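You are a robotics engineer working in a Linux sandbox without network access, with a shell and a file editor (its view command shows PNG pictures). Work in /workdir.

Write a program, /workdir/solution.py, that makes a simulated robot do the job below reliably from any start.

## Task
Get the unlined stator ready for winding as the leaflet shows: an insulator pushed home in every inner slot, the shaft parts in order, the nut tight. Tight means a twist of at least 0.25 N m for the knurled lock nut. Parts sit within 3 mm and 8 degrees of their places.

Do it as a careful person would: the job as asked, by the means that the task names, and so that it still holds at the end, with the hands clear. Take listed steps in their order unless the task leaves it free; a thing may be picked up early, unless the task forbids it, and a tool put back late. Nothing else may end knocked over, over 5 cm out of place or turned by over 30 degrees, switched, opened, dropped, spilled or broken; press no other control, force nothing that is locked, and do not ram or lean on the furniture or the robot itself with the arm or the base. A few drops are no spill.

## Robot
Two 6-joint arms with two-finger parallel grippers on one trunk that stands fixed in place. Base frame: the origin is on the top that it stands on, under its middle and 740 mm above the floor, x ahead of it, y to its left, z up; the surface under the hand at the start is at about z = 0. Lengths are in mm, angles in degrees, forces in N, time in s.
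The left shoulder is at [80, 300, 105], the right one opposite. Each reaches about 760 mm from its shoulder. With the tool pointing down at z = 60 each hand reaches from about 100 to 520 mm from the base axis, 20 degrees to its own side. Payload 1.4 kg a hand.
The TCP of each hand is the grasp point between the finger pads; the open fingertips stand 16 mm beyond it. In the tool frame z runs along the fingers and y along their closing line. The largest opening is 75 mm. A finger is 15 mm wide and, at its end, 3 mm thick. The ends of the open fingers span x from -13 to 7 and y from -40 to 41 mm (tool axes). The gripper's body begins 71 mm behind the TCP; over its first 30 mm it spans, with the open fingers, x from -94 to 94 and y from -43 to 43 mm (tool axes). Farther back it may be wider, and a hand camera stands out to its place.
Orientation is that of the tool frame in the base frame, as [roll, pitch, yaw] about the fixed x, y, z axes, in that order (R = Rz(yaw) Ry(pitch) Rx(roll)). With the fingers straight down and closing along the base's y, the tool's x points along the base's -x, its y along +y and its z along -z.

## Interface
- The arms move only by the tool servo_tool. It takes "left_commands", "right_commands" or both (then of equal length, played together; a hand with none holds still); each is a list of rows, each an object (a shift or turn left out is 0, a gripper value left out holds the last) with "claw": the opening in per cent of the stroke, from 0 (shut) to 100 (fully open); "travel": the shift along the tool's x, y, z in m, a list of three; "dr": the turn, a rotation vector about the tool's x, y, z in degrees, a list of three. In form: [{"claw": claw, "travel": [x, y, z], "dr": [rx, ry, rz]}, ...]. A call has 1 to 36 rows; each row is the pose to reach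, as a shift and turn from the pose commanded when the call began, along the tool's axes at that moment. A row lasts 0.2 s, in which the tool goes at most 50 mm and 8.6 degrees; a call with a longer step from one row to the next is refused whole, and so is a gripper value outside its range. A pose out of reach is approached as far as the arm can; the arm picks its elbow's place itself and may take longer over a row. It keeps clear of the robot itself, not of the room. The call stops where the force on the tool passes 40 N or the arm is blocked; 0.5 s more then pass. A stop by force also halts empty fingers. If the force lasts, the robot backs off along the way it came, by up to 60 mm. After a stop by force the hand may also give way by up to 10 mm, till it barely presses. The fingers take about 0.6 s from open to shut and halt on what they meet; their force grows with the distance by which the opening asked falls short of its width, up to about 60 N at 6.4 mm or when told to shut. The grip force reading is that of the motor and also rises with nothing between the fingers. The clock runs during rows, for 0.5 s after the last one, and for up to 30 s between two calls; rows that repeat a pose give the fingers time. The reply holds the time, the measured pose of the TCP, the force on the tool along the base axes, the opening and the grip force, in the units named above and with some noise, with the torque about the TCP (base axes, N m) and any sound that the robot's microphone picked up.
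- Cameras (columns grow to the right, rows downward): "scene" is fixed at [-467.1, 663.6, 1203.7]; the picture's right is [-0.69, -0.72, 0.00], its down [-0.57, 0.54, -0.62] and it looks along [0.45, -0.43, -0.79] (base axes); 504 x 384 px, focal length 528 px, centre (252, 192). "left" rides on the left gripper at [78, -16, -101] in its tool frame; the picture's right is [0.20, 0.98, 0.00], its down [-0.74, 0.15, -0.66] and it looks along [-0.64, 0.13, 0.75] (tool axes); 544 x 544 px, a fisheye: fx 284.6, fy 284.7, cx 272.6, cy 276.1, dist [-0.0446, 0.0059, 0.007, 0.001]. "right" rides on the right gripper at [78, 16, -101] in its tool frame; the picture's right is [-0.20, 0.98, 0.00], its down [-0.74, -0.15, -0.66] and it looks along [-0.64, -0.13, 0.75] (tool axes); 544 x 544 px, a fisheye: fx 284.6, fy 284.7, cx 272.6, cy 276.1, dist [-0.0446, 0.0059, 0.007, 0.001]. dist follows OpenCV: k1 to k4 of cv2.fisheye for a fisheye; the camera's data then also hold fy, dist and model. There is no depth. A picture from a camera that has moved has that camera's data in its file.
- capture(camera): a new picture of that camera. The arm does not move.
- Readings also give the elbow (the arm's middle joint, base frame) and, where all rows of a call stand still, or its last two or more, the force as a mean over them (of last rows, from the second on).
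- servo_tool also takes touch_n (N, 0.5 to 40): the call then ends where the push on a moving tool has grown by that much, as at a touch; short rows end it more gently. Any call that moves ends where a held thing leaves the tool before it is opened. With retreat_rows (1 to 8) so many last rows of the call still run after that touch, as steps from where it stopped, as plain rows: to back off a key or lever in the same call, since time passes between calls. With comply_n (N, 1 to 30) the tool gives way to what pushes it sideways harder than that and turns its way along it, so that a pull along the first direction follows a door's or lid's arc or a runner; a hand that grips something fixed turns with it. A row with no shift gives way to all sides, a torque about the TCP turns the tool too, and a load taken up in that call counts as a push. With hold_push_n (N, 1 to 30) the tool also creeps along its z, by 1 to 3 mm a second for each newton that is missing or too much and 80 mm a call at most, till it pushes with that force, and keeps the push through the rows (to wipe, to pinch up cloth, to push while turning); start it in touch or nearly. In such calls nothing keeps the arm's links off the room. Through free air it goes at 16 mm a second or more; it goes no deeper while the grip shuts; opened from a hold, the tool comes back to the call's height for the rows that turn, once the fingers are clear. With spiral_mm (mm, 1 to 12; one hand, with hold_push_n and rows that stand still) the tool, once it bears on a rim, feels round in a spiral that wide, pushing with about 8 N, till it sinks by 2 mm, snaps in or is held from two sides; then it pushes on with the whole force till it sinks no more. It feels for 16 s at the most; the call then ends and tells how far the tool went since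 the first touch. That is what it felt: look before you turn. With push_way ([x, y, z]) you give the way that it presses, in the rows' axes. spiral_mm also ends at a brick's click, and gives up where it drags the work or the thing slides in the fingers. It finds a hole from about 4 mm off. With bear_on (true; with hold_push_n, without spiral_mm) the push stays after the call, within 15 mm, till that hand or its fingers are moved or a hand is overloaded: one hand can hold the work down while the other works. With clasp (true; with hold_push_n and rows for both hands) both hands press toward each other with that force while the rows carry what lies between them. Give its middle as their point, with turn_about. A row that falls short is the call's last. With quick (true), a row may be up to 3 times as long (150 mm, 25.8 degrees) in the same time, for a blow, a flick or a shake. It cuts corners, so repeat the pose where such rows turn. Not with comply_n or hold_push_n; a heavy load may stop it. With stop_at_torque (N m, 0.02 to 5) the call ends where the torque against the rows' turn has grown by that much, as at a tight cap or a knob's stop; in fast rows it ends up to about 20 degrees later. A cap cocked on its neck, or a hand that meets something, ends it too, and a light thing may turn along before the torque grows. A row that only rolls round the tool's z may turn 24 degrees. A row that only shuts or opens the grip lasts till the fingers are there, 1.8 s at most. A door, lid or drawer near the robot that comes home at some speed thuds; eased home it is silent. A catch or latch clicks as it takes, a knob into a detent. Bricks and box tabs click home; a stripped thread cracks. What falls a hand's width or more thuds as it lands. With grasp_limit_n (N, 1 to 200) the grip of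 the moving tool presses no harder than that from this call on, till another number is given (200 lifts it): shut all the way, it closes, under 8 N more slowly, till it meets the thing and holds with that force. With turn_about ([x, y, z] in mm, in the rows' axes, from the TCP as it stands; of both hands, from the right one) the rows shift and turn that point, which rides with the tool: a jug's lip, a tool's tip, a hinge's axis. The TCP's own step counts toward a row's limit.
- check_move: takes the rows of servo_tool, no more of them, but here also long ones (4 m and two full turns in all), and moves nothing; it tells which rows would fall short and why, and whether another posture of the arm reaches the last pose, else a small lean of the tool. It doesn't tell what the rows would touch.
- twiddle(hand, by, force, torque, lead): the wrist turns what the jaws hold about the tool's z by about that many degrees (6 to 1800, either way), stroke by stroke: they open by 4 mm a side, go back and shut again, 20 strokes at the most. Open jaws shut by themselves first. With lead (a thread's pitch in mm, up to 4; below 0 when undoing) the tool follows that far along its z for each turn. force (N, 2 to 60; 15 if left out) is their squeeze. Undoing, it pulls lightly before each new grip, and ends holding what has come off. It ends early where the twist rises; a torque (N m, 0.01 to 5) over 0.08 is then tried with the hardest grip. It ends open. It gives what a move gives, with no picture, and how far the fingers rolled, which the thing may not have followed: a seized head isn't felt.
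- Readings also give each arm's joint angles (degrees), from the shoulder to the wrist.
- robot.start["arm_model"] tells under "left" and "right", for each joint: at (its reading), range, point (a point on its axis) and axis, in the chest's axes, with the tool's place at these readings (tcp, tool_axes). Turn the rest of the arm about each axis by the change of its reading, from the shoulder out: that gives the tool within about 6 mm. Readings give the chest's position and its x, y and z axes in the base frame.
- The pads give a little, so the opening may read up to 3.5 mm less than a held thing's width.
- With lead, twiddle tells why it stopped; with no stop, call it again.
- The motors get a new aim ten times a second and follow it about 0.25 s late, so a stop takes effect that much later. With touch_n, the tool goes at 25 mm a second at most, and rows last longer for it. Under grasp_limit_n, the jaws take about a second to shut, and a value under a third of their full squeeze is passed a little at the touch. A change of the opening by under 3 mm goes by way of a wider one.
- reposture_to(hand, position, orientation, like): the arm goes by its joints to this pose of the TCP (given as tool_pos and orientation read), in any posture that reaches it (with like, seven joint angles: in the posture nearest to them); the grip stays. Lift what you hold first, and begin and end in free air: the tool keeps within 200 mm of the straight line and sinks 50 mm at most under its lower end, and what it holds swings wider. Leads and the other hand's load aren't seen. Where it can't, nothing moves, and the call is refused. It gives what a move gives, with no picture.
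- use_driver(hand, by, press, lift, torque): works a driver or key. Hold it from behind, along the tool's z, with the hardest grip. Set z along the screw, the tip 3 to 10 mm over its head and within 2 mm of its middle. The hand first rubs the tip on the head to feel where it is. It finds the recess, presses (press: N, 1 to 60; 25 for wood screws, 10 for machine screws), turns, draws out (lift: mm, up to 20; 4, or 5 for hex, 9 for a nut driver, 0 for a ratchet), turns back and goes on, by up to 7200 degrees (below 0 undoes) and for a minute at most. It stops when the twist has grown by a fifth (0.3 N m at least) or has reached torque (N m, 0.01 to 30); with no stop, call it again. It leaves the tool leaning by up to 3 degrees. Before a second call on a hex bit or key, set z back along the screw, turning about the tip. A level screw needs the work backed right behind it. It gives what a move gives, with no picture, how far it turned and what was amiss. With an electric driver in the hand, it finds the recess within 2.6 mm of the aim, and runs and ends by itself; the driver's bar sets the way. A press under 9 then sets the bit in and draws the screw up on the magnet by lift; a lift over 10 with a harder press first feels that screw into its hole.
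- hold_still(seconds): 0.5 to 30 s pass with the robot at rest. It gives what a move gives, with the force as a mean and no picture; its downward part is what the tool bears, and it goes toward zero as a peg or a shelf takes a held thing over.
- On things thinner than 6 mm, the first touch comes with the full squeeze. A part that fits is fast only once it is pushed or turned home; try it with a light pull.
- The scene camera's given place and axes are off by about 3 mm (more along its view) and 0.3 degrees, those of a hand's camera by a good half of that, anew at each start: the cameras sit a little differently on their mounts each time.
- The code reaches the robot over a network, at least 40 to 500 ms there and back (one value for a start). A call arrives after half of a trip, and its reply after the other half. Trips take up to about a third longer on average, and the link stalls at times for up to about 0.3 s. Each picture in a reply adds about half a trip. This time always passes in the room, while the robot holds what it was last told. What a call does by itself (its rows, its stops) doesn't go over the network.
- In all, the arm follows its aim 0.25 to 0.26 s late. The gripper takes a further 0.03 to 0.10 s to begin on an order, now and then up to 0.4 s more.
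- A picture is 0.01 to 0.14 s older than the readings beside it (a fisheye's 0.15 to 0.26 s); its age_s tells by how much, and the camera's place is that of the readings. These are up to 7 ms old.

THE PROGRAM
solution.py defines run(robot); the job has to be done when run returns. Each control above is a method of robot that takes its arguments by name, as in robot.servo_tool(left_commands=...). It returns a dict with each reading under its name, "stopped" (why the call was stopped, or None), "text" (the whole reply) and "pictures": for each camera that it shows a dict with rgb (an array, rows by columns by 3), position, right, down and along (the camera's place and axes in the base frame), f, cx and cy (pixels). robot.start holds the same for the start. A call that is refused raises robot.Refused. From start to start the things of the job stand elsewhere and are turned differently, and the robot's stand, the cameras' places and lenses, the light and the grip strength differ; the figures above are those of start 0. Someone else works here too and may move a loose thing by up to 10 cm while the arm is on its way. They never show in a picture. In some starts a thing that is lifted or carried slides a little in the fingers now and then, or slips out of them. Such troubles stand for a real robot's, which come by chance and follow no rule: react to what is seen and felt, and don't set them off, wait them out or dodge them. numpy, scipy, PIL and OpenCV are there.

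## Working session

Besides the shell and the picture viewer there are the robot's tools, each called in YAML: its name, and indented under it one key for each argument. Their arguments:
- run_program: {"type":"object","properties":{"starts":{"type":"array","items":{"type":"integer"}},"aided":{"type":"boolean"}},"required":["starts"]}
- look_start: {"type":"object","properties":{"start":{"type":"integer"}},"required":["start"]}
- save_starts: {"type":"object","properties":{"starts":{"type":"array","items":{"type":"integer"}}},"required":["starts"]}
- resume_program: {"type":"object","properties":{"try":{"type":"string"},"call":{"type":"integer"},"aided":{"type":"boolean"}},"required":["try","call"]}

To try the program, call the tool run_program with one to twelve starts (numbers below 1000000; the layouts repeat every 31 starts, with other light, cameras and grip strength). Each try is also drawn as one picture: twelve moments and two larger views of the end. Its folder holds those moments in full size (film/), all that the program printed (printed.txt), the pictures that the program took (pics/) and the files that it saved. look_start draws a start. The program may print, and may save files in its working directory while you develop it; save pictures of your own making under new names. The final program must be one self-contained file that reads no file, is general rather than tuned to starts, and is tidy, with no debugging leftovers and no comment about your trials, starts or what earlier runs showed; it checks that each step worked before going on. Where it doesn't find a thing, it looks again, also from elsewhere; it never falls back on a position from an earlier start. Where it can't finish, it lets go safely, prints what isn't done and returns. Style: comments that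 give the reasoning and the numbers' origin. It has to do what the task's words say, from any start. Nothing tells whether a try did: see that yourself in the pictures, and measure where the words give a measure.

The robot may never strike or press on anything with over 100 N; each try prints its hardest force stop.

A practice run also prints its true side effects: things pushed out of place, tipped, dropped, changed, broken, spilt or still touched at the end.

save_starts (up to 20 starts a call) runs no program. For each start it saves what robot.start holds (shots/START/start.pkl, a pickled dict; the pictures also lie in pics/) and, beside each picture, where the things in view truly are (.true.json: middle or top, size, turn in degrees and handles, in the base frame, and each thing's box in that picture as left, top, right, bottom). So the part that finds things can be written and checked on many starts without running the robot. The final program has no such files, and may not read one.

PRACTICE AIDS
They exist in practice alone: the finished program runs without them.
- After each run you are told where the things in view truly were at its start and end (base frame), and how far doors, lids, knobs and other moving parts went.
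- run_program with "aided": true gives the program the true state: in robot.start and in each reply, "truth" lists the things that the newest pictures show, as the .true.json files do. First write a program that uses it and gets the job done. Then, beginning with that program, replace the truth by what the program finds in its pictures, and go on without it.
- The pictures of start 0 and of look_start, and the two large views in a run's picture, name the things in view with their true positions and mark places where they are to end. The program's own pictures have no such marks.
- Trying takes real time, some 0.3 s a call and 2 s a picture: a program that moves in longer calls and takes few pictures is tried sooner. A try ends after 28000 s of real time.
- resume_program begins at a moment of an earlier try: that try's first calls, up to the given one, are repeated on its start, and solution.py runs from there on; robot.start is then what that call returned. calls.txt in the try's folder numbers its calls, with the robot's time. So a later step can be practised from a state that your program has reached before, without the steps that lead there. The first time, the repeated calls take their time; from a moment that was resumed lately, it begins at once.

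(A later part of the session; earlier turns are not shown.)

```bash
cd /workdir; cat src/h_plan.py
```

```text
# ---------------------------------------------------------------- planning

FINGERTIP = block((-5.5, 6), (0,), (16,))
# What the robot keeps a hand away from on its own arm, as fitted to check_move's answers: the foot
# and the shoulder's drum, which turn with the first joint, and the upper arm.
HOUSING = np.concatenate([polar(49.0, np.arange(-90, 91, 12.0)) - z * UP for z in (45, 57, 69)]
                         + [polar(r, np.arange(-90, 121, 15.0))[:, [0, 2, 1]] + [20, y, 0]
                            for r, y in ((43, -21), (43, -7), (43, 7), (43, 21), (28, -21), (28, 21))])
UPPER_ARM = np.r_[block((25,), (-30, -15, 0, 15, 30), range(8, 270, 12)), block((10, -5), (-30, 30), range(8, 270, 12))]
PARKED_ARM = np.r_[column(62, -100, 45, 10), column(90, 45, 300, 12)]
LEVERS = np.radians([290.0, 290, 290, 166, 166, 100])     # mm that the hand goes for a degree of each joint
TILT, SLIDE = 11.0, 6.0                         # how a part is tilted and set off as it feels for its hole
INSERT_DEPTH = 9.0                              # deeper, the fingertips would be among the other cuffs
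HOVER = 35.0                                    # from here the camera sees a held part over the shaft's top
PUSH_OPENING = 4.0                              # both tips are then too wide for a cuff, and too close for its wall
NUT_GRIP_LEVEL = 155.5                          # fingertips here hold the nut over all of its way down


def turned(pose, yaw):
    return pose * Pose([0, 0, 0], rot_z(yaw))


def clearance(arm, angles, opening, cloud, load=None):
    """The least gap in mm between the hand, with its load, and these points, its own arm or the bench.

    The fingertips themselves may come down to the bench.
    """
    tool, body = arm.place(angles), hand(arm.side, round(opening))
    q = angles - arm.model.errors[OFFSET]
    as_read, joints, _ = chain(arm.side, q)
    gap = min([(abs(q - barred) * LEVERS).max() - 15 for barred in arm.barred], default=99.0)

    def near(points):
        return points[(abs(points - [5, 0, -75]) < [135, 95, 155]).all(1)]

    if norm((tool.p - shoulder(arm.side))[:2]) < 280:
        # The robot goes by its readings, and its margin leaves about 6 mm for their errors.
        own = Pose(shoulder(arm.side), rot_z(-arm.side * q[0])).out(np.r_[HOUSING, UPPER_ARM @ rot_y(q[1]).T + [20, 0, 0]])
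        gap = min(gap, body.gap(near(as_read.into(own))) - 2, body.gap(near(tool.into(own))) + 6)
    if tool.p[0] < 260 and tool.p[2] < 70:
        # At the mast and the feet it refuses some poses that have 10 mm to spare, and takes others that have none.
        gap = min(gap, max(3.0, body.gap(near(as_read.into(ROBOT_POINTS))) - 8))
    if norm((tool.p - shoulder(-arm.side))[:2]) < 350:
        cloud = np.r_[cloud, PARKED_ARM + shoulder(-arm.side)]
    # The forearm, about 64 mm wide, has to pass the mast and the other arm.
    reach = max((joints[3:5] - joints[0])[:, :2], key=norm)
    for post, radius in ((-joints[0, :2], 24), ((shoulder(-arm.side) - joints[0])[:2], 90)):
        gap = min(gap, norm(post - np.clip(post @ reach / (reach @ reach), 0, 1) * reach) - radius - 32)
    points = near(tool.into(cloud))
    bench = tool.out(body.corners[body.corners[:, 2] < 10])[:, 2].min()
    return min(gap, body.gap(points), bench, 99.0 if load is None else load.gap(points))


def raised(arm, tool, height=0.0):
    """Joint angles that put the tool this much higher, pitched outward as far as the reach asks."""
    out = heading(tool.p - shoulder(arm.side))
    for pitch in range(0, 60, 3):
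        for pulled_in in (0, 1.5 * pitch):
            R = rot_z(out) @ rot_y(-pitch) @ rot_z(-out) @ tool.R
            angles = arm.solve(Pose(tool.p + height * UP - polar(pulled_in, out), R))
            if arm.room(angles) > 1:
                return angles
    return None


def overlook(arm, above, opening, cloud):
    """Joint angles near this pose from which the camera looks down on the part, as steeply as there is room."""
    lean = math.degrees(math.asin(-above.R[2, 0]))
    for back in np.arange(lean - 10, 0, -8):
        angles = raised(arm, above * Pose(PINCH, rot_y(back)) * Pose(-PINCH))
        if angles is not None and clearance(arm, angles, opening, cloud) > 12:
            return angles
    return raised(arm, above)


def route(arm, start, goal, cloud, load=None):
    """Corners of a way between these joint angles that keeps well clear of all, or None.

    The hand goes up, across, and down; the lowest such way with room is taken.
    """
    opening, lowest = max(arm.opening, arm.claw), FINGERTIP if load is None else load.corners

    def gap(angles):
        return min(clearance(arm, angles, opening, cloud, load), arm.place(angles).out(lowest)[:, 2].min())

    def shortfall(corners, need):
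        return max([need - gap(q) for a, b in zip(corners, corners[1:]) for q in arm.between(a, b, 14, 5)] + [0])

    def climb(angles, level, need):
        """The way up to that level and what it lacks in room. If straight up is tight, it steps aside or slants."""
        tool, ways = arm.place(angles), []
        count = math.ceil((level - tool.p[2]) / 50)
        asides = polar(1.0, heading(tool.p - shoulder(arm.side)) + np.array([0, 60, 300, 120, 240, 180, 30, 330, 90, 270, 150, 210]))
        for first, slant in [(0 * UP, 0 * UP)] + [(0 * UP, 30 * way) for way in asides[:6]] + [(60 * way, 0 * UP) for way in asides]:
            steps = [raised(arm, tool.moved(first * part)) for part in (0.5, 1) if first.any() and count > 0] \
                + [raised(arm, tool.moved(first + (i + 0.5) * slant), (level - tool.p[2]) * (i + 1) / count) for i in range(count)]
            steps = [angles] + [step for step in steps if step is not None]
            ways.append((shortfall(steps, need), steps))
            if ways[-1][0] <= 0:
                break
        return min(ways, key=lambda way: way[0])

    best = 9.0, None
    ends = [min(12.0, gap(angles) - 1) for angles in (start, goal)]
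    for level in (0, 110, 150, 205, 245) if ends[1] > -4 else ():
        (lack_up, up), (lack_down, down) = climb(start, level, ends[0]), climb(goal, level, ends[1])
        tight, down = max(lack_up, lack_down), down[::-1]
        middle = (up[-1] + down[0]) / 2
        for across in ([], [np.r_[middle[0], PARK[1:4], middle[4:]]]):
            # The arm trails its command and cuts corners by up to 15 mm.
            short = max(2 * tight, shortfall([up[-1]] + across + [down[0]], 20.0 if level else max(12.0, min(ends))) / 2)
            if short < best[0]:
                best = short, up[1:] + across + down
            if short <= 0:
                return best[1]
    return best[1]


class Grasp:
    """A way to hold a part: the tool's pose in the part's frame, with what the jaws then span."""

    def __init__(self, shape, rest, yaw, lean, point, cost, fits=False, tip_height=None):
        """For the part resting with these axes, pinch this point of it with the hand turned by yaw and
        leaning to its camera's side. Only a grasp that fits leaves the part free to go to its place."""
        R, point = rot_z(yaw) @ rot_y(-lean) @ DOWN, rest @ point
        if tip_height is not None:
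            point[2] = (shape.corners @ rest[2]).min() + tip_height - ((FINGERTIP - PINCH) @ R[2]).min()
        across = shape.corners @ rest.T @ R[:, 1]
        point += R[:, 1] * ((across.max() + across.min()) / 2 - point @ R[:, 1])
        self.tool = Pose([0, 0, 0], rest.T) * Pose(point - R @ PINCH, R)
        self.width, self.cost, self.fits = np.ptp(across), cost, fits
        self.opening = min(75.0, self.width + 14)


class Makeshift(Grasp):
    """A grasp on an insulator in just this pose, in which it may well turn. It only serves to get it out of there."""

    def __init__(self, pose, yaw, lean, along, higher, room):
        super().__init__(INSULATOR, pose.R, yaw, lean, INSULATOR.middle + along * UP + higher * pose.R[2], 0.0)
        # The jaws span least where they meet it squarely.
        self.cost = 0.2 * self.width + 0.015 * abs(lean) + 0.05 * abs(along) + 0.4 * higher + 0.25 * (7 - room)
        self.opening = self.width + 2 * room


@functools.cache
def grasps(shape):
    level, found = np.eye(3), []
    if shape is INSULATOR:
        # Best by the wide end of the cuff, with the camera toward the shaft. On the near side of the stator
        # the wrist can't turn so far. There the broad backs of the fingers clear the shaft at a lean of 34
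        # degrees, and their thick roots, with the cuff held by its two ends, at a lean of -24 degrees.
        for yaw, twist, lean in itertools.product((0, 180), (0, 13, -13), (5, 8, 11, 0, 18, 34, -12, -24, -33)):
            found.append(Grasp(shape, level, yaw + twist, lean, [0, 0, 27.5], 0.02 * (abs(lean - 8) + abs(twist)), True))
        # Between two round ends, a cuff that isn't square to the jaws may be squeezed out.
        for yaw, twist, lean in itertools.product((90, 270), (0, 18, -18), (0, 18, 34, -12, -24, -33)):
            found.append(Grasp(shape, level, yaw + twist, lean, [-4.4, 0, 27], 0.6 + 0.02 * abs(lean) + abs(twist) / 6, lean < 0))
    else:
        # The guard is held high, so that the fingertips stay above the cuffs until it is centred.
        tip_height = 5.5 if shape is GUARD else max(2.0, shape.height - 13)
        for lean in (12, 16, 20, 28, 8, 4, 0, 36, -6, -12, -18, -24, -33):
            found.append(Grasp(shape, level, 0, lean, [0, 0, 0], 0.02 * abs(lean - 12), True, tip_height))
    for rest in shape.rests[1:4]:
        cuff = heading(rest[:, 2]) + 180
        # Leaning by 42.5 degrees the camera just clears the bench, and so do the fingers' backs
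        # once the part has been turned upright.
        for turn, end in ((0, max(shape.height - 6, shape.middle[2])), (180, 6.0))[:1 + (shape is INSULATOR)]:
            found.append(Grasp(shape, rest, cuff + turn, 42.5, [shape.middle[0], 0, end], 0.5, tip_height=1.2))
        for turn, lean in itertools.product((0, 180, 90, 270), (0, 25, -20, 38)):
            found.append(Grasp(shape, rest, cuff + turn, lean, shape.middle, 0.5 + 0.02 * abs(lean) + turn % 180 / 180, tip_height=1.5))
    return found


@functools.lru_cache(4)
def makeshifts(pose):
    ways = itertools.product(range(0, 360, 15), (0, 18, 35, -18, -33), (0, 4.5, -4.5, 9, -9), (0, 2.5, 5), (7, 3.5))
    return sorted((Makeshift(pose, *way) for way in ways), key=lambda grasp: grasp.cost)


def poking(point, yaw, lean):
    """The tool's pose with the shut fingertips just down on this point."""
    R = rot_z(yaw) @ rot_y(-lean) @ DOWN
    tips = FINGERTIP @ R.T
    return Pose(point - np.r_[tips[:, :2].mean(0), tips[:, 2].min()], R)


def twins(shape, pose):
    """The poses in which a part is the same to the jaws as in this one."""
    if shape is INSULATOR:
        return [pose]
    ends = [Pose([0, 0, 0])] + [Pose(shape.height * UP, rot_x(180))] * int(pose.R[2, 2] < 0.9)
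    return [pose * end * Pose([0, 0, 0], rot_z(yaw)) for end in ends for yaw in range(0, 360, 12)]


def tilted(shape, mouth, tilt, slide, depth):
    """A part at the mouth of its slot or at the shaft's top, with its toe down and this deep, and drawn
    back by slide from what the toe is to meet. The toe is an insulator's narrow end, or a bore's edge."""
    toe, back = (-14.8, 1) if shape is INSULATOR else (-SHAFT_RADIUS, -0.5)
    R = rot_y(-tilt)
    return mouth * Pose([toe + back * slide, 0, -depth] - R @ [toe, 0, 0], R)


# The tool's pose on a resting part, and the shifts to a near and a far point of the way there and back.
Approach = collections.namedtuple("Approach", "cost tool near far")


class Step:
    """Take a thing with this arm and grasp to a slot (its number), the shaft (None) or a pose on the bench."""

    def __init__(self, thing, arm, grasp, target):
        self.thing, self.arm, self.grasp, self.target = thing, arm, grasp, target
        self.tool, self.tries = grasp.tool, 0          # the tool in the part's frame, as last seen

    @property
    def hold(self):
        return self.arm, self.grasp

    @property
    def slid(self):
        """Whether the part sits in the jaws too differently from what was planned to be fitted."""
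        middles, axes = zip(*((tool.into(self.thing.shape.middle), tool.R[2]) for tool in (self.tool, self.grasp.tool)))
        return norm(np.subtract(*middles)) > 6.5 or np.dot(*axes) < math.cos(math.radians(10))

    @property
    def load(self):
        """A box round the held part, in the tool frame."""
        corners = self.thing.shape.corners
        return Solids([self.tool.into(block(*zip(corners.min(0), corners.max(0))))])


class Planner:
    """Chooses arm, grasp and slot. A hold is a pair of arm and grasp; costs are small where all has room."""

    def __init__(self, scene, arms):
        self.scene, self.arms = scene, arms
        self.tables, self.failed = {}, collections.Counter()
        self.tried = []                    # the tool's poses in earlier makeshift grasps
        self.daring = 0.0                  # mm taken off the gap asked for round a part in a tight spot

    def ease(self, arm, tools, opening, cloud, room=4.0, gap=2.5, above=None):
        """The cost of going through these tool poses, or None if the arm can't.

        above is one more, which the tool need not keep to where the reach asks it to pitch.
        """
        postures = []
        for tool in tools:
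            postures.append(arm.solve(tool))
            if arm.room(postures[-1]) < room:
                return None
        gaps, room = [], min(map(arm.room, postures))
        for angles in itertools.chain(postures, (raised(arm, tool) for tool in [above] if tool)):
            gaps.append(-99.0 if angles is None else clearance(arm, angles, opening, cloud))
            if gaps[-1] < gap:
                return None
        # Costs rise ever more steeply as the gap or a joint's room runs out. With the elbow under
        # 55 degrees the arm is nearly straight, and comes to rest less exactly.
        return np.interp(min(gaps), (-3, 3, 10), (5, 1.4, 0)) + np.interp(room, (0, 2.5, 7, 15), (3, 1.3, 0.25, 0)) \
            + 0.04 * max(0.0, 55 - postures[0][2])

    def ways_out(self, arm, tool, floor):
        """The ways to lift a part, each as the shifts to two points on it: straight up, along the fingers,
        or aslant from under the stator's rim or the arm's shoulder.

        At the first point the tallest part is still under that rim. Off a rack's peg it has to go straight.
        """
        aways = [(tool.p - centre)[:2] for centre in (self.scene.stator.p, shoulder(arm.side))]
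        ways = [UP, tool.R[:, 2] / tool.R[2, 2]] + [UP + polar(0.7, heading(away)) for away in aways if norm(away) < 200]
        return [(24 * UP if floor == RACK_TOP else 22 * way, 45 * way) for way in ways]

    def on_bench(self, hold, shape, pose, floor, cloud, room=3.0, gap=2.5):
        """The cheapest Approach for a hold to take up or put down a resting part, or None."""
        (arm, grasp), options, top = hold, [], pose.out(shape.corners)[:, 2].max()
        for twin in twins(shape, pose):
            tool = twin * grasp.tool
            tips = tool.out(FINGERTIP)[:, 2].min()
            # The jaws have to close level, on a hand that leans by 45 degrees at most.
            if abs(tool.R[2, 1]) < 0.09 and tool.R[2, 2] < -0.7 and tips > floor - 1 \
                    and (least := self.ease(arm, [tool], grasp.opening, cloud, room, gap)) is not None:
                for near, far in self.ways_out(arm, tool, floor):
                    # On a slanting way the open jaws, 7 mm off the part, must not sweep it along.
                    sweep = abs(near @ tool.R[:, 1]) * (top - tips) / near[2]
                    near[:2] /= max(1.0, sweep / 6)
                    cost = self.ease(arm, [tool, tool.moved(near)], grasp.opening, cloud, room, gap, tool.moved(far))
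                    if cost is not None:
                        options.append(Approach(cost + grasp.cost + 0.01 * norm(far[:2]), tool, near, far))
                        if cost < least + 0.3:
                            break
        return min(options, key=lambda option: option.cost, default=None)

    def in_slot(self, arm, tool_in_part, k):
        slot = self.scene.slot(k)
        parts = [tilted(INSULATOR, slot, *way) for way in ((TILT, 0, 3), (0, 0, INSERT_DEPTH + 2), (0, 0, 2), (TILT, SLIDE, -12))]
        return self.ease(arm, [part * tool_in_part for part in parts], 22, self.scene.fixtures(), 1.0, 1.5,
                         slot.moved(HOVER * UP) * tool_in_part)

    def push_hold(self, k, last_arm):
        """The arm, and the tool's pose in the slot's frame, with the fingertips on the wide end of a seated cuff.

        The hand stays nearly upright, as a tip that leans would wedge in the bore.
        """
        slot, cloud, options = self.scene.slot(k), self.scene.fixtures(), []
        for yaw, lean in itertools.product(range(0, 360, 15), (0, 6, 12, -6, -12, 18)):
            home = poking([-1, 0, INSULATOR.height - BODY_LENGTH], yaw, lean)
            options += [(lean ** 2 / 180 + 0.01 * (slot * home).apart(arm.tool)[1] + 3 * (arm is not last_arm), arm, home)
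                        for arm in self.arms]
        best = math.inf, None, None
        for cost, arm, home in sorted(options, key=lambda option: option[0]):
            if cost < best[0]:
                low, high, above = ((slot * home).moved(h * UP) for h in (-2, 20, HOVER))
                ease = self.ease(arm, [low, high], PUSH_OPENING, cloud, 1.0, 2.0, above)
                if ease is not None and cost + ease < best[0]:
                    best = cost + ease, arm, home
        return best[1:]

    def tow_hold(self, thing):
        """The arm and the tool's pose with the shut fingertips 2 mm deep in a ring's bore, and the shift into the open."""
        cloud, bore, options = self.scene.obstacles(thing), thing.pose.out((thing.shape.height - 2) * UP), []

        def room(shift):
            return np.linalg.norm((cloud[cloud[:, 2] < 70] - bore - shift)[:, :2], axis=1).min()

        shifts = sorted(polar(45.0, np.arange(0, 360, 20)), key=lambda shift: -min(room(shift), room(shift / 2) + 20))
        for (rank, shift), arm, yaw, lean in itertools.product(enumerate(shifts[:3]), self.arms, range(0, 360, 15), (0, 12, 24, -12, -24)):
            tool = poking(bore, yaw, lean)
            cost = self.ease(arm, [tool, tool.moved(shift), tool.moved(shift + 25 * UP)], 0, cloud, above=tool.moved(30 * UP))
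            if cost is not None:
                options.append((cost + 0.3 * rank + 0.02 * abs(lean), arm, tool, shift))
        if not options:
            raise NoWay(f"no hand can get at the {thing.shape.name}")
        return min(options, key=lambda option: option[0])[1:]

    def on_shaft(self, arm, tool_in_part, shape, turns):
        """The cost of threading a part on the shaft, for each of these turns that works."""
        seat, cloud, costs = self.scene.seat(shape), self.scene.fixtures(), {}
        for turn in turns:
            top = turned(self.scene.stator, turn).moved(SHAFT_TOP * UP)
            parts = [top.moved(20 * UP), top.moved(-8 * UP), turned(seat, turn)] + [tilted(shape, top, TILT, SLIDE, -12)] * (shape is not NUT)
            cost = self.ease(arm, [part * tool_in_part for part in parts], 2 * shape.radius + 4, cloud, 2.0, 2.0)
            if cost is not None:
                costs[turn] = cost
        return costs

    def stroke(self, arm, tool_in_part, level):
        """The longest run of turns about the shaft, clockwise and 6 degrees apart, that a hand on the nut
        can go through with the nut's foot at that level. A nearly straight elbow (14 degrees) is too slack."""
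        cloud, runs = self.scene.fixtures(), [[]]
        behind = heading(shoulder(arm.side) - self.scene.stator.p) - heading(self.scene.stator.R[:, 0])
        for turn in behind - np.arange(0, 360, 6.0):
            tool = turned(self.scene.stator, turn).moved(level * UP) * tool_in_part
            if self.ease(arm, [tool], 48, cloud, 4.0) is not None and arm.solve(tool)[2] > 42:
                runs[-1].append(turn)
            else:
                runs.append([])
        return max(runs, key=len)

    def nut_hold(self, last_arm):
        """The arm, the grasp and the turns that give the longest strokes on the nut."""
        options = []
        for arm, lean in itertools.product(self.arms, (8, 14, 20, 28, 36)):
            tool = Grasp(NUT, np.eye(3), 0, lean, [0, 0, 0], 0, tip_height=0.0).tool
            turns = self.stroke(arm, tool, NUT_GRIP_LEVEL)
            options.append((len(turns) - 0.15 * lean + 2 * (arm is last_arm), arm, tool, turns))
        return max(options, key=lambda option: option[0])[1:]

    def goals(self, shape):
        """For each hold that can bring such a part to a free place, the cost for each place.

        A hold that suits a place much worse than the best one does is left out, as a regrasp is safer.
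        """
        key = shape, self.scene.stator
        if key not in self.tables:
            table = {}
            for arm, grasp in itertools.product(self.arms, grasps(shape)):
                if grasp.fits and shape is INSULATOR:
                    table |= {((arm, grasp), k): self.in_slot(arm, grasp.tool, k) for k in range(SLOTS)}
                elif grasp.fits and (costs := self.on_shaft(arm, grasp.tool, shape, np.arange(SLOTS) * SLOT_STEP)):
                    # The nut needs room for its strokes, too.
                    table[(arm, grasp), None] = min(costs.values()) + (8 if shape is NUT else 1) / len(costs)
            self.tables[key] = {way: cost for way, cost in table.items() if cost is not None}
        goals = collections.defaultdict(dict)
        for place in {None, *range(SLOTS)} - self.scene.lined:
            costs = {hold: cost + self.failed[hold, k] for (hold, k), cost in self.tables[key].items() if k == place}
            least = min((cost + hold[1].cost for hold, cost in costs.items()), default=0.0)
            for hold, cost in costs.items():
                if cost + hold[1].cost < least + 2.5 + 2 * self.daring:
                    goals[hold][place] = cost
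        return goals

    def misses(self, thing):
        """How many tries at taking this thing have come to nothing."""
        return sum(count for (what, _), count in self.failed.items() if what is thing)

    def pickups(self, thing, holds):
        cloud = self.scene.obstacles(thing)
        ways = {hold: self.on_bench(hold, thing.shape, thing.pose, thing.floor, cloud, 3.0, 2.5 - self.daring) for hold in holds}
        return {hold: way.cost + 1.5 * self.failed[thing, hold] for hold, way in ways.items()
                if way is not None and self.failed[thing, hold] < 3}

    def direct(self, things, last_arm):
        """The best step that brings one of these things straight to its place, or None.

        Things and places are matched as a whole, so that few are left for which a regrasp is needed.
        """
        goals = self.goals(things[0].shape)
        places = list({k for costs in goals.values() for k in costs})
        none = 20.0
        costs, holds = np.full((len(things), len(places)), none), {}
        for i, thing in enumerate(things):
            for hold, cost in self.pickups(thing, goals).items():
                for j, k in enumerate(places):
                    if cost + goals[hold].get(k, none) < costs[i, j]:
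                        costs[i, j], holds[i, j] = cost + goals[hold][k], hold
        pairs = [pair for pair in zip(*linear_sum_assignment(costs)) if pair in holds]
        if not pairs:
            return None
        i, j = min(pairs, key=lambda pair: costs[pair] + 1.5 * (holds[pair][0] is not last_arm) + 2 * things[pair[0]].failures)
        return Step(things[i], *holds[i, j], places[j])

    def stages(self, thing):
        """Poses on free spots of the bench in which the thing can wait for another grasp."""
        shape, upness = thing.shape, thing.pose.R[2, 2]
        rests = [np.eye(3)] + ([] if upness > 0.9 else [thing.pose.R] if upness > -0.9 else shape.rests[1:3])
        return [shape.resting(rot_z(yaw) @ R, spot, 0.0) for spot in self.scene.free_spots(thing) for R in rests
                for yaw in range(0, 360 if shape is INSULATOR or R[2, 2] < 0.9 else 1, 30)]

    def relay(self, thing, holding=None):
        """The first step of the shortest chain of regrasps that ends with the thing in its place, or None.

        The rest of the chain is kept with the thing, so that the next plan can only be shorter.
        """
        goals, stages, cloud = self.goals(thing.shape), self.stages(thing) + thing.chain, self.scene.obstacles(thing)
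        holds = list(itertools.product(self.arms, grasps(thing.shape)))

        @functools.cache
        def cost_at(hold, stage):
            way = self.on_bench(hold, thing.shape, stage, 0.0, cloud, 6.0, 3.5)
            return math.inf if way is None else way.cost

        def cheapest(options):
            return min(options, key=lambda option: option[0], default=(math.inf, None))

        def possible(options):
            return {key: option for key, option in options.items() if option[0] < math.inf}

        firsts = {holding: 0.0} if holding else self.pickups(thing, holds)
        in_hand = {hold: (cost, []) for hold, cost in firsts.items()}
        for _ in range(3):
            put_down = possible({stage: cheapest((cost + cost_at(hold, stage), chain + [(hold, stage)])
                                                 for hold, (cost, chain) in in_hand.items()) for stage in stages})
            cost, chain = cheapest((cost + cost_at(hold, stage) + min(goals[hold].values()), chain)
                                   for stage, (cost, chain) in put_down.items() for hold in goals)
            if cost < math.inf:
                thing.chain = [stage for _, stage in chain[1:]]
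                return Step(thing, *chain[0][0], chain[0][1])
            in_hand = possible({hold: cheapest((cost + cost_at(hold, stage), chain) for stage, (cost, chain) in put_down.items())
                                for hold in holds})
        return None

    def makeshift_holds(self, thing):
        """The best holds on an insulator just as it lies, in that order. Those like an earlier one count as worse."""
        cloud, costs = self.scene.obstacles(thing), {}
        for grasp, arm in itertools.product(makeshifts(thing.pose), self.arms):
            if grasp.cost > min(costs.values(), default=math.inf) + 1:
                break
            tool = thing.pose * grasp.tool
            way = self.on_bench((arm, grasp), INSULATOR, thing.pose, thing.floor, cloud, 3.0, 2.5 - self.daring)
            # Nothing else may be caught as the jaws close.
            if way and self.ease(arm, [tool], grasp.width - 2, cloud, 0.0, 1 - self.daring) is not None:
                alike = [norm(tool.out(PINCH) - old.out(PINCH)) < 4 and abs(tool.R[:, 1] @ old.R[:, 1]) > 0.93 for old in self.tried]
                costs[arm, grasp] = way.cost + 3 * sum(alike)
        return sorted(costs, key=costs.get)

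    def rescue(self, thing, holding=None):
        """A step that gets an insulator out of an odd pose or a tight spot and onto a free one, or None.

        It is let go 4 mm over the bench, as nearly upright or lying as the hand can turn it.
        """
        cloud, spots = self.scene.obstacles(thing), self.scene.free_spots(thing)
        for arm, grasp in [holding] if holding else self.makeshift_holds(thing):
            costs = {}
            for spot, yaw, lean in itertools.product(spots, range(0, 360, 45), (0, 20, 42, -20, -33)):
                stage = INSULATOR.resting(rot_z(yaw) @ rot_y(-lean) @ DOWN @ grasp.tool.R.T, spot, 4.0)
                tilt = math.degrees(math.acos(np.clip(stage.R[2, 2], -1, 1)))
                if tilt < 125 and (way := self.on_bench((arm, grasp), INSULATOR, stage, 0.0, cloud, 6.0, 3.5)):
                    costs[stage] = way.cost + 0.06 * min(tilt, abs(tilt - 90) + 15) + 0.002 * norm(spot - thing.middle)
            if costs:
                self.tried.append(thing.pose * grasp.tool)
                return Step(thing, arm, grasp, min(costs, key=costs.get))
        return None

    def next_step(self, shape, last_arm):
        """The next step for a part of this kind; the gaps asked for are cut only if there is no other."""
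        things = sorted((t for t in self.scene.things if t.shape is shape), key=lambda t: (t.failures, not t.upright))
        fallen = [thing for thing in things if thing.astray]
        usual = [] if fallen else [(self.direct, things, last_arm)] + [(self.relay, thing) for thing in things]
        odd = [(self.rescue, thing) for thing in fallen or things if shape is INSULATOR]
        for self.daring, plans in ((0.0, usual), (2.5, usual), (0.0, odd), (2.5, odd), (5.0, usual + odd)):
            for plan, *args in plans:
                if (step := plan(*args)) is not None:
                    return step
        return None
```

```bash
cd /workdir; cat src/g_scene.py
```

```text
# ------------------------------------------------------------------- scene

RACK_LENGTH, RACK_WIDTH, RACK_TOP, PEG_TOP = 248.0, 42.0, 12.0, 31.0
PEGS = block(np.arange(-3, 4) * 34.0, (0,), (RACK_TOP,))
LIKELY, SURE = 0.47, 0.65              # matches of an outline: chance gives up to 0.45, a true part mostly 0.7
MAP_STEP = 4.0
MAP = np.stack(np.meshgrid(np.arange(-20, 640, MAP_STEP), np.arange(-640, 880, MAP_STEP), [0.0], indexing="ij"), -1)[:, :, 0]
STATOR_BODY = Solids([np.r_[polar(r, np.arange(0, 360, 22.5)) + low * UP, polar(r, np.arange(0, 360, 22.5)) + high * UP]
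                      for r, low, high in ((CORE_RADIUS + 2, CORE_BOTTOM, CORE_TOP), (SHAFT_RADIUS, CORE_TOP, SHAFT_TOP))])


def cell(points):
    """The indices of the map's cells under these points."""
    index = np.clip(np.round((points - MAP[0, 0])[..., :2] / MAP_STEP), 0, np.array(MAP.shape[:2]) - 1).astype(int)
    return index[..., 0], index[..., 1]


def patches(mask, least):
    """The connected pieces of a mask on the map, without all that is under least cells wide."""
    mask = cv2.morphologyEx(mask.astype(np.uint8), cv2.MORPH_CLOSE, np.ones((3, 3)))
    count, labels = cv2.connectedComponents(cv2.morphologyEx(mask, cv2.MORPH_OPEN, np.ones((least | 1,) * 2)))
    return [labels == k for k in range(1, count)]


def paint(image, pixels, value):
    """Fill the convex hull of these pixels."""
    cv2.fillConvexPoly(image, cv2.convexHull(np.round(pixels[:, :2]).astype(np.int32)), value)


def column(radius, low, high, step=5.0):
    """Points on the wall and the top of an upright cylinder."""
    def rim(r):
        return polar(r, np.linspace(0, 360, int(6.3 * r / step) + 2)[1:])

    return np.concatenate([rim(radius) + z * UP for z in np.linspace(low, high, int((high - low) / step) + 2)]
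                          + [rim(r) + high * UP for r in np.arange(radius - step, 0, -step)])


@functools.cache
def skin(shape):
    """Points on a part's surface, in its own frame."""
    if shape is INSULATOR:
        return np.concatenate([teardrop(7.4 if z >= BODY_LENGTH else 6.0)[::2] + z * UP for z in (0, 7, 14, 22, 27, 32)])
    return column(shape.radius, 0, shape.height)


def arm_foot(side):
    """Points on an arm's foot, with the bar across it that the robot keeps a hand away from (by check_move)."""
    bar = [(x + inset * (x > 0), y * (118 - 1.3 * inset), z) for inset, z in ((0, 14), (0, 28), (12, 43), (24, 58))
           for x, y in [(14, y) for y in np.linspace(-1, 1, 21)] + list(itertools.product((-26, -12, 0), (1, -1)))]
    return np.r_[column(42, 0, 60, 9), bar] + shoulder(side) * [1, 1, 0]


# The camera mast between the arms, and their feet.
ROBOT_POINTS = np.concatenate([column(52, 0, 70, 9), column(36, 70, 110, 9), column(24, 110, 330, 9), arm_foot(1), arm_foot(-1)])
STATOR_POINTS = np.concatenate([column(CORE_RADIUS, CORE_BOTTOM, CORE_TOP, 6), EYELETS + 2 * UP,
                                column(SHAFT_RADIUS, CORE_TOP, SHAFT_TOP, 4), column(50, 0, 16, 8)])
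FOOT_CORNERS = column(72, 0, 16, 8)    # the stator's square foot may be turned any way
RACK_POINTS = block(np.linspace(-RACK_LENGTH, RACK_LENGTH, 50) / 2, np.linspace(-RACK_WIDTH, RACK_WIDTH, 9) / 2, (RACK_TOP,))
PEG_POINTS = (PEGS[:, None] + block((-3, 0, 3), (-6, 0, 6), (10, PEG_TOP - RACK_TOP))).reshape(-1, 3)


class Tumble:
    """Finds an insulator that has fallen on the stator, in views that are locked on that."""

    # The ways in which it can rest on the level, and all others about 25 degrees apart.
    TURNS = [rot_z(yaw) @ rest for rest in INSULATOR.rests for yaw in range(0, 360, 15)] \
        + list(Rotation.random(700, random_state=0).as_matrix())
    INNARDS = np.concatenate([np.r_[teardrop(5.0)[::4], [[-5, 0, 0]]] + z * UP for z in (3, 12, 20, 29)]) - INSULATOR.middle

    def __init__(self, scene, views, lined):
        stator, slots = scene.stator, [scene.slot(k) for k in range(SLOTS)]
        self.views, self.centre, self.relief = views, stator.p, np.zeros((241, 241), np.float32)
        for points, top in [(stator.out(circle(CORE_RADIUS)), CORE_TOP), (stator.out(circle(SHAFT_RADIUS)), SHAFT_TOP)] \
                + [(slot.out(teardrop(6.5)), CORE_TOP + (10.5 if k in lined else -8)) for k, slot in enumerate(slots)]:
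            paint(self.relief, points - self.centre + 120, top)
        # How white the stator would show without it, on a scale from its dark face to a cuff's rim.
        cuffs = [slots[k].moved(10.5 * UP) for k in lined]
        coats = [(stator.out(circle(CORE_RADIUS - 2) + CORE_TOP * UP), 0.4)] \
            + [(stator.out(eyelet + circle(radius)), value) for radius, value in ((7.2, 1.0), (3.6, 0.6)) for eyelet in EYELETS] \
            + [(cuff.out(CUFF.corners - 32 * UP), 0.75) for cuff in cuffs] \
            + [(cuff.out(teardrop(radius)), value) for radius, value in ((8.2, 1.0), (4.0, 0.7)) for cuff in cuffs]
        self.undue = []
        for view in views:
            white = cv2.GaussianBlur(view.whiteness(), (0, 0), 0.7)
            dark, bright = np.percentile(view.patch(white, stator.p + CORE_TOP * UP, 52, 1.0), (25, 98))
            due = np.full_like(white, 0.8)
            for points, value in coats:
                paint(due, view.pixels(points), value)
            self.undue.append(np.clip(np.minimum((white - dark) / (bright - dark), 1) - due, -0.3, 0.3))
            paint(self.undue[-1], view.pixels(stator.out(column(SHAFT_RADIUS + 1.5, CORE_TOP, SHAFT_TOP))), 0)

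    def height(self, points):
        index = np.round(points - self.centre + 120).astype(int)
        return self.relief[index[..., 1], index[..., 0]]

    def surplus(self, points):
        """How much too white these points show in each view."""
        return np.array([view.sample(image, points) for view, image in zip(self.views, self.undue)])

    def peaks(self):
        """The places that are too white in most views, as a flank or a rim at one level would be; strongest first."""
        voxels = np.array([self.centre + grid(CORE_RADIUS, 1.5) + z * UP for z in np.arange(88, 123, 1.5)])
        agreed = np.clip(np.percentile(self.surplus(voxels), 25, axis=0), 0, None) * (self.height(voxels) > 0)
        promise = uniform_filter(agreed, (1, 13, 13)).max(0)
        while promise.max() > 0.015:
            peak = voxels[5][np.unravel_index(promise.argmax(), promise.shape)]
            log('peak', peak, promise.max())  #DBG
            promise[np.linalg.norm(voxels[5] - peak, axis=-1) < 18] = 0
            yield peak

    def fit(self, edges, R, near, step):
        """The score, the middle and the axes of the best pose with these axes, let down on the relief near this point."""
        middles, hull = (near + grid(4 * step, step)).reshape(-1, 3), (skin(INSULATOR) - INSULATOR.middle) @ R.T
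        middles[:, 2] = np.maximum(CORE_TOP, (self.height(middles[:, None] + hull) - hull[:, 2]).max(1))
        # The relief is rough, so it may lie a little deeper; and a fall mostly ends low.
        middles = np.r_[middles, middles - step * UP]
        scores = self.surplus(middles[:, None] + self.INNARDS @ R.T).mean((0, 2)) - 0.004 * (middles[:, 2] - 84)
        pose = Pose(near - R @ INSULATOR.middle, R)
        for view, edge in zip(self.views, edges):
            points, normals = outline(view, INSULATOR, pose)
            slides = view.pixels(middles) - view.pixels(near)
            scores += edge.score(view.pixels(pose.out(points))[None] + slides[:, None], normals) / len(edges)
        return scores.max(), middles[scores.argmax()], R

    def find(self):
        """How well the views bear out the best pose, and that pose."""
        best = 0.0, self.centre, np.eye(3)
        for peak in itertools.islice(self.peaks(), 3):
            edges = [Edges(view, INSULATOR, peak, 1.0, 30) for view in self.views]
            for found in sorted((self.fit(edges, R, peak, 2.2) for R in self.TURNS), key=lambda f: -f[0])[:5]:
                for swing in (14, 9, 5):
                    found = max((self.fit(edges, from_rotvec(swing * turn) @ found[2], found[1], swing / 8)
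                                 for turn in block(*[(0, -1, 1)] * 3)), key=lambda f: f[0])
                best = max(best, found, key=lambda f: f[0])
            if best[0] > SURE:
                break
        return best[0], Pose(best[1] - best[2] @ INSULATOR.middle, best[2])


class Thing:
    """A loose part, as it was last seen."""

    def __init__(self, shape, pose, floor):
        self.shape, self.pose, self.floor = shape, pose, floor
        self.failures = 0
        self.doubted = False               # whether a close look has missed it where others saw it
        self.chain = []                    # where it is planned to be put down on its way

    @property
    def middle(self):
        return self.pose.out(self.shape.middle)

    @property
    def upright(self):
        return self.pose.R[2, 2] > 0.9

    @property
    def astray(self):
        """Whether it has fallen on the stator."""
        return self.floor >= CORE_TOP

    def carries(self, shape):
        """Whether a part of this kind may stand on it."""
        return shape is INSULATOR and self.shape.radius > 20 and self.upright


class Scene:
    """What is known of the bench and the things on it."""

    def __init__(self, stator):
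        self.stator, self.things = stator, []
        self.lined = set()                 # the slots that have their insulator
        self.proud = set()                 # those of them in which it isn't home yet
        self.stack = []                    # the parts that are on the shaft
        self.clear = self.behind = np.zeros(MAP.shape[:2], bool)       # bare bench; behind a board's front
        self.racks, self.boards = [], np.zeros((0, 3))
        self.mirages = []                  # places that looked like a part, and held none

    def slot(self, k):
        """The pose of an insulator whose foot is just at the mouth of slot k."""
        return self.stator * Pose([0, 0, 0], rot_z((k + 0.5) * SLOT_STEP)) * Pose([SLOT_CIRCLE, 0, CORE_TOP])

    def seat(self, shape):
        """The pose of a shaft part in its place."""
        return self.stator.moved((CORE_TOP + sum(s.height for s in SHAFT_PARTS[:SHAFT_PARTS.index(shape)])) * UP)

    def fixtures(self):
        """Points on all that stays where it is."""
        return np.concatenate([ROBOT_POINTS, self.boards, self.stator.out(STATOR_POINTS)]
                              + [rack.out(RACK_POINTS) for rack in self.racks]
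                              + [self.seat(shape).out(skin(shape)) for shape in self.stack])

    def obstacles(self, without=None):
        """Points on all that a hand has to keep clear of, but for this thing, what it lies on, and what can't be where it is."""
        pegs = np.concatenate([rack.out(PEG_POINTS) for rack in self.racks] + [np.zeros((0, 3))])
        fixtures, foot = self.fixtures(), self.stator.out(FOOT_CORNERS)
        if without is not None:
            def beyond(points, reach):
                return np.linalg.norm((points - without.middle)[:, :2], axis=1) > reach

            pegs, foot = pegs[beyond(pegs, 15)], foot[beyond(foot, without.shape.radius + 20)]
            if without.astray:
                fixtures = fixtures[beyond(fixtures, 35) | (fixtures[:, 2] > CORE_TOP + 3)]
        cuff = np.r_[teardrop(7.4), block(range(-12, 4, 3), (0,), (0,))] + (INSULATOR.height - BODY_LENGTH) * UP
        return np.concatenate([fixtures, pegs, foot] + [self.slot(k).out(cuff) for k in self.lined]
                              + [t.pose.out(skin(t.shape)) for t in self.things if t is not without])

    def free_spots(self, without):
        """Bare places on the bench, well apart, where a part can be put down in between."""
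        bare = self.clear.copy()
        for thing in [without] + self.things:
            near = np.linalg.norm(MAP[..., :2] - thing.middle[:2], axis=-1) < thing.shape.radius + 16
            bare[near] = thing is without and thing.floor == 0
        bare[cell(self.obstacles(without))] = False
        # Farther to the sides lie thin leads, which the map doesn't show.
        bare &= abs(MAP[..., 1] - self.stator.p[1]) < 440
        room = MAP_STEP * cv2.distanceTransform(np.pad(bare, 1).astype(np.uint8), cv2.DIST_L2, 5)[1:-1, 1:-1]
        left, right = (np.linalg.norm((MAP - shoulder(side))[..., :2], axis=-1) for side in (1, -1))
        # An arm has most freedom about 290 mm from its shoulder, and a short carry is better.
        # The mast and the arms' feet leave a hand little room.
        worth = np.minimum(room, 90) - 0.04 * np.linalg.norm(MAP - self.stator.p, axis=-1) \
            - np.maximum(0, 165 - np.minimum(np.linalg.norm(MAP, axis=-1), np.minimum(left, right)))
        spots = []
        for reach, count in ((np.maximum(left, right), 3), (left, 4), (right, 4)):
            score = np.where((room > without.shape.radius + 18) & (abs(reach - 290) < 160), worth - 0.25 * abs(reach - 290), -np.inf)
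            for _ in range(count):
                for spot in spots:
                    score[np.linalg.norm(MAP - spot, axis=-1) < 60] = -np.inf
                if np.isfinite(score.max()):
                    spots.append(MAP[np.unravel_index(score.argmax(), score.shape)])
        return spots

    def shun(self, point):
        """Put nothing down near this point from now on."""
        self.clear = self.clear & (np.linalg.norm((MAP - point)[..., :2], axis=-1) > 20)

    def in_sight(self, view, points):
        """Which points a view shows, steeply enough to be of use, with neither hand nor stator in between."""
        points = np.asarray(points, float)
        ray = view.pose.p - points
        hidden = STATOR_BODY.hide(self.stator.into(view.pose.p), self.stator.into(points.reshape(-1, 3)), 1.0)
        return view.shows(points, 4.0) & (np.linalg.norm(ray, axis=-1) < 1.9 * ray[..., 2]) & ~hidden.reshape(ray.shape[:-1])

    def overhead(self, view, level):
        """The view's log colours on the map's cells at that level, and which cells it shows."""
        cells = MAP + level * UP
        coarse = self.in_sight(view, cells[1::3, 1::3]).astype(np.float32)
        shown = cv2.resize(coarse, cells.shape[1::-1], interpolation=cv2.INTER_LINEAR) > 0.8
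        return np.log(view.sample(cv2.GaussianBlur(view.rgb, (0, 0), 1.2), cells) + np.float32(12)), shown

    def map_bench(self, views):
        """Tell bare bench, racks and standing boards apart by the median colour of all views."""
        x, y = MAP[..., 0], MAP[..., 1] - self.stator.p[1]
        mostly_bench = (abs(x - 250) < 160) & (abs(y) < 420) & (np.hypot(x - self.stator.p[0], y) > 110)
        layers = []
        for view in views:
            colour, shown = self.overhead(view, 8.0)
            if (shown & mostly_bench).sum() > 500:
                layers.append(np.where(shown[..., None], colour - np.median(colour[shown & mostly_bench], 0), np.inf))
        layers = np.sort(layers, 0)
        count = np.isfinite(layers[..., :1]).sum(0)
        seen = count[..., 0] > 0
        red, green, blue = np.moveaxis(np.where(count > 0, np.take_along_axis(layers, count[None] // 2 % len(layers), 0)[0], 0), -1, 0)
        greenness, warmth = cv2.blur(green - (red + blue) / 2, (2, 2)), red - blue
        self.clear = seen & (abs(greenness) < 0.045) & (abs(warmth) < 0.2) & (abs(green) < 0.45)

        # Insulators may hide a piece of a rack, so its full length is slid along what shows of it.
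        self.racks, wood = [], np.clip(warmth, 0, 0.2) * (abs(greenness + 0.1) < 0.085)
        along = block(np.arange(-RACK_LENGTH / 2, RACK_LENGTH / 2 + 1, 2), (-14, 0, 14), (0,))
        for patch in sorted(patches((wood > 0.15) & (green > -0.4), 6), key=lambda patch: -patch.sum()):
            middle, sides, turn = cv2.minAreaRect(MAP[patch][:, :2].astype(np.float32))
            if max(sides) > 80 and min(sides) < 70 and abs(middle[1] - self.stator.p[1]) < 560:
                piece = Pose([*middle, 0], rot_z(turn + 90 * (sides[1] > sides[0])))
                rack = max((piece * Pose([shift, 0, 0]) for shift in range(-90, 91, 2)),
                           key=lambda rack: wood[cell(rack.out(along))].sum())
                if wood[cell(rack.out(along))].mean() > 0.13 and all(norm(rack.p - r.p) > 100 for r in self.racks):
                    self.racks.append(rack)

        # The leaflet leans back by 25 degrees from its front edge and is 200 mm tall; take it as steeper.
        standing = sum(patches(seen & (greenness < -0.04) & (x > 350), 14), np.zeros(x.shape, np.uint8))
        self.behind = np.cumsum(standing, 0) > 0
        wider = cv2.dilate(standing, np.ones((1, 7)))
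        fronts = [MAP[wider[:, j].argmax(), j] for j in np.nonzero(wider.any(0))[0][::2]]
        self.boards = (np.reshape(fronts, (-1, 1, 3)) + np.outer(np.arange(0, 216, 8.0), [0.4, 0, 1])).reshape(-1, 3)

    # ---- finding the loose parts

    def missing(self, shape):
        placed = len(self.lined) if shape is INSULATOR else int(shape in self.stack)
        return (SLOTS if shape is INSULATOR else 1) - placed - sum(t.shape is shape for t in self.things)

    def floors_near(self, shape, point, slack):
        """The levels on which a part may rest whose middle is within slack of this point."""
        # For each rack and broad ring: how far outside its edge the point is, how far that may be off, and its top.
        tops = [(max(abs(rack.into(point)[:2]) - [RACK_LENGTH / 2, RACK_WIDTH / 2]), slack + 6, RACK_TOP) for rack in self.racks] \
            + [(norm((t.middle - point)[:2]) - t.shape.radius, slack, t.floor + t.shape.height)
               for t in self.things if t.carries(shape)]
        on_bench = all(outside > -doubt for outside, doubt, _ in tops)
        return {top for outside, doubt, top in tops + [(-1, 0, 0.0)] * on_bench if outside < doubt}

    def taken(self, shape, point):
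        """Whether a part can't be here, as something known is."""
        for thing in self.things:
            reach = 14.0 if thing.shape is INSULATOR else thing.shape.radius + 4
            if norm((thing.middle - point)[:2]) < reach and not thing.carries(shape):
                return True
        return norm((point - self.stator.p)[:2]) < 72 or self.behind[cell(point + [12, 0, 0])] \
            or any(kind is shape and norm((place - point)[:2]) < 12 for kind, place in self.mirages)

    def spots(self, shape, layers):
        """Points where, in most of the views, something stands out as this part would.

        The peaks come first, and then their flanks, as a part may run together with a brighter one beside it.
        """
        size, found = (7.0 if shape is INSULATOR else 0.6 * shape.radius) / MAP_STEP, []
        for level, pictures in layers.items():
            total, count = 0.0, 0.0
            for colour, shown in pictures:
                weight = shown.astype(np.float32)
                tint = colour @ np.float32(shape.tint) * weight
                near, wide = (cv2.GaussianBlur(tint, (0, 0), s) / (cv2.GaussianBlur(weight, (0, 0), s) + 1e-3)
                              for s in (0.8 * size, 2.5 * size))
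                total, count = total + np.clip((near - wide) / shape.contrast, -0.3, 0.8) * weight, count + weight
            lift = total / (count + 0.3)
            peaks, raised = lift >= cv2.dilate(lift, np.ones((int(size) * 2 + 3,) * 2)), lift > 0.1
            found += zip((lift * (1 + 2 * peaks))[raised], MAP[raised] + level * UP)
        spots = []
        for _, point in sorted(found, key=lambda f: -f[0]):
            reach = [norm((point - shoulder(side))[:2]) for side in (1, -1)]
            if 50 < min(reach) < 600 and norm(point[:2]) > 55 and abs(point[1] - self.stator.p[1]) < 620 \
                    and all(norm((point - other)[:2]) > 12 for other in spots) and not self.taken(shape, point):
                spots.append(point)
                yield point

    def best_views(self, views, point, count):
        """The views that show the surroundings of this point largest and most steeply."""
        around = point + block((-12, 12), (-12, 12), (0,))
        views = [view for view in views if self.in_sight(view, around).all()]
        return sorted(views, key=lambda view: norm(view.pose.p - point) ** 2 / (view.pose.p - point)[2])[:count]

    def weigh(self, shape, pose, floor, views):
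        """How well the best of these views bear out a part in this pose, and the part as they have it."""
        fits = sorted((best_match(view, shape, [pose], 2.5) for view in views), key=lambda f: -f[0])[:4]
        thing = Thing(shape, Pose(np.mean([f[1].p for f in fits], 0), fits[0][1].R), floor)
        # A rack's own corner matches a part lying on it by up to 0.6.
        return np.mean([f[0] for f in fits]) - 0.2 * (floor == RACK_TOP and not thing.upright), thing

    def identify(self, shape, point, views):
        """The part that best explains what the views show near this point, and how well."""
        views, found = self.best_views(views, point, 6), [(0.0, None)]
        for floor, view in itertools.product(self.floors_near(shape, point, 12), views[:2]):
            match, pose = best_match(view, shape, rest_poses(view, shape, view.pixels(point), floor, shape.rests), 14)
            if match > 0.35 and floor in self.floors_near(shape, pose.out(shape.middle), 3):
                found.append(self.weigh(shape, pose, floor, views))
        return max(found, key=lambda f: f[0])

    def on_pegs(self, views):
        """In a row on a rack the insulators run together in a picture, so each peg is tried by itself."""
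        found = []
        for rack in self.racks:
            for peg in rack.out(PEGS):
                near = self.best_views(views, peg + 16 * UP, 6)
                poses = [INSULATOR.resting(rack.R @ rot_z(turn), peg, RACK_TOP) for turn in (90, -90)]
                if near and not self.taken(INSULATOR, peg):
                    found += [self.weigh(INSULATOR, best_match(view, INSULATOR, [pose], 6)[1], RACK_TOP, near)
                              for view in near[:2] for pose in poses]
        return found

    def search(self, views):
        """Look in these views for the parts that are not accounted for."""
        layers = {level: [self.overhead(view, level) for view in views] for level in (10.0, 26.0)}
        # An insulator may stand on a coloured ring and look like the nut, and the nut like the collar.
        for shapes in (COLOURED, (INSULATOR, NUT, COLLAR)):
            found = []
            for shape in filter(self.missing, shapes):
                found += self.on_pegs(views) if shape is INSULATOR else []
                self.admit(found, SURE)
                for point in itertools.islice(self.spots(shape, layers), 140 if shape is INSULATOR else 40):
                    if self.missing(shape) <= 0:
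                        break
                    found.append(self.identify(shape, point, views))
                    self.admit(found[-1:], SURE)
            self.admit(found, LIKELY)

    def confirm(self, thing, view):
        """Refine a thing's pose from a close view. Gives whether it is still there."""
        shape = thing.shape
        turns = [0] if shape is not INSULATOR and thing.upright else [0, -15, 15, -30, 30, 180, 165, 195]
        match, pose = best_match(view, shape, [shape.resting(rot_z(turn) @ thing.pose.R, thing.middle, thing.floor)
                                               for turn in turns], 6)
        log('match', match)  #DBG
        if match > LIKELY:
            thing.pose = pose
        return match > LIKELY

    def count_cuffs(self, views, in_hand):
        """Learn which slots are lined. If an insulator is unaccounted for, see whether it lies on the stator."""
        cuffs = [rise_over(views, CUFF, self.slot(k).moved(-BODY_LENGTH * UP), np.arange(-1, 16, 0.5)) for k in range(SLOTS)]
        log('cuffs', np.array(cuffs).T * [[10], [1]])  #DBG
        # A cuff mostly matches by over 0.5, and an empty slot by under 0.35, or under 0.23 low down.
        # Seen from one side only, a height may be out by 3 mm.
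        lined = {k for k, (match, rise) in enumerate(cuffs) if match > (0.24 if k in self.lined and rise < 3.2 else 0.38)}
        proud = {k for k in lined if cuffs[k][1] > 3.2}
        self.things = [thing for thing in self.things if not thing.astray]
        if not in_hand and (self.missing(INSULATOR) > 0 or self.lined - lined):
            match, pose = Tumble(self, views, self.lined | (lined - proud)).find()
            log('stray?', match, pose.out(INSULATOR.middle), pose.R[2, 2])  #DBG
            # A fallen one matches by 0.5 to 1, and a stator without one by under 0.3.
            if match > 0.4:
                # It may hide a cuff or pass for one, so the count has to wait until it is gone.
                self.things.append(Thing(INSULATOR, pose, CORE_TOP))
                lined, proud = self.lined, set()
        self.lined, self.proud = lined, proud

    def take_stock(self, views, in_hand):
        """Learn from views that are locked on the stator what is in its slots and on its shaft."""
        if not self.stack:
            self.count_cuffs(views, in_hand)
        for shape in SHAFT_PARTS[len(self.stack):][:len(self.lined) == SLOTS]:
            # The nut may be anywhere on its 9.5 mm of thread.
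            highest = 11.0 if shape is NUT else 2.0
            match, rise = rise_over(views, shape, self.seat(shape), np.arange(-3, highest + 1.1, 0.5))
            log('on the shaft?', shape.name, match, rise)  #DBG
            if self.missing(shape) and match > LIKELY and -2 < rise < highest:
                self.stack.append(shape)

    def update(self, views):
        """Forget the things that these views show to be gone, and look for all that is missing."""
        for thing in [thing for thing in self.things if not thing.astray]:
            near = self.best_views(views, thing.middle, 4)
            if len(near) >= 2 and self.weigh(thing.shape, thing.pose, thing.floor, near)[0] < 0.3:
                self.things.remove(thing)
        if views:
            self.search(views)

    def admit(self, found, least):
        for match, thing in sorted(found, key=lambda f: -f[0]):
            if match > least and self.missing(thing.shape) > 0 and not self.taken(thing.shape, thing.middle):
                thing.match = match  #DBG
                self.things.append(thing)
```

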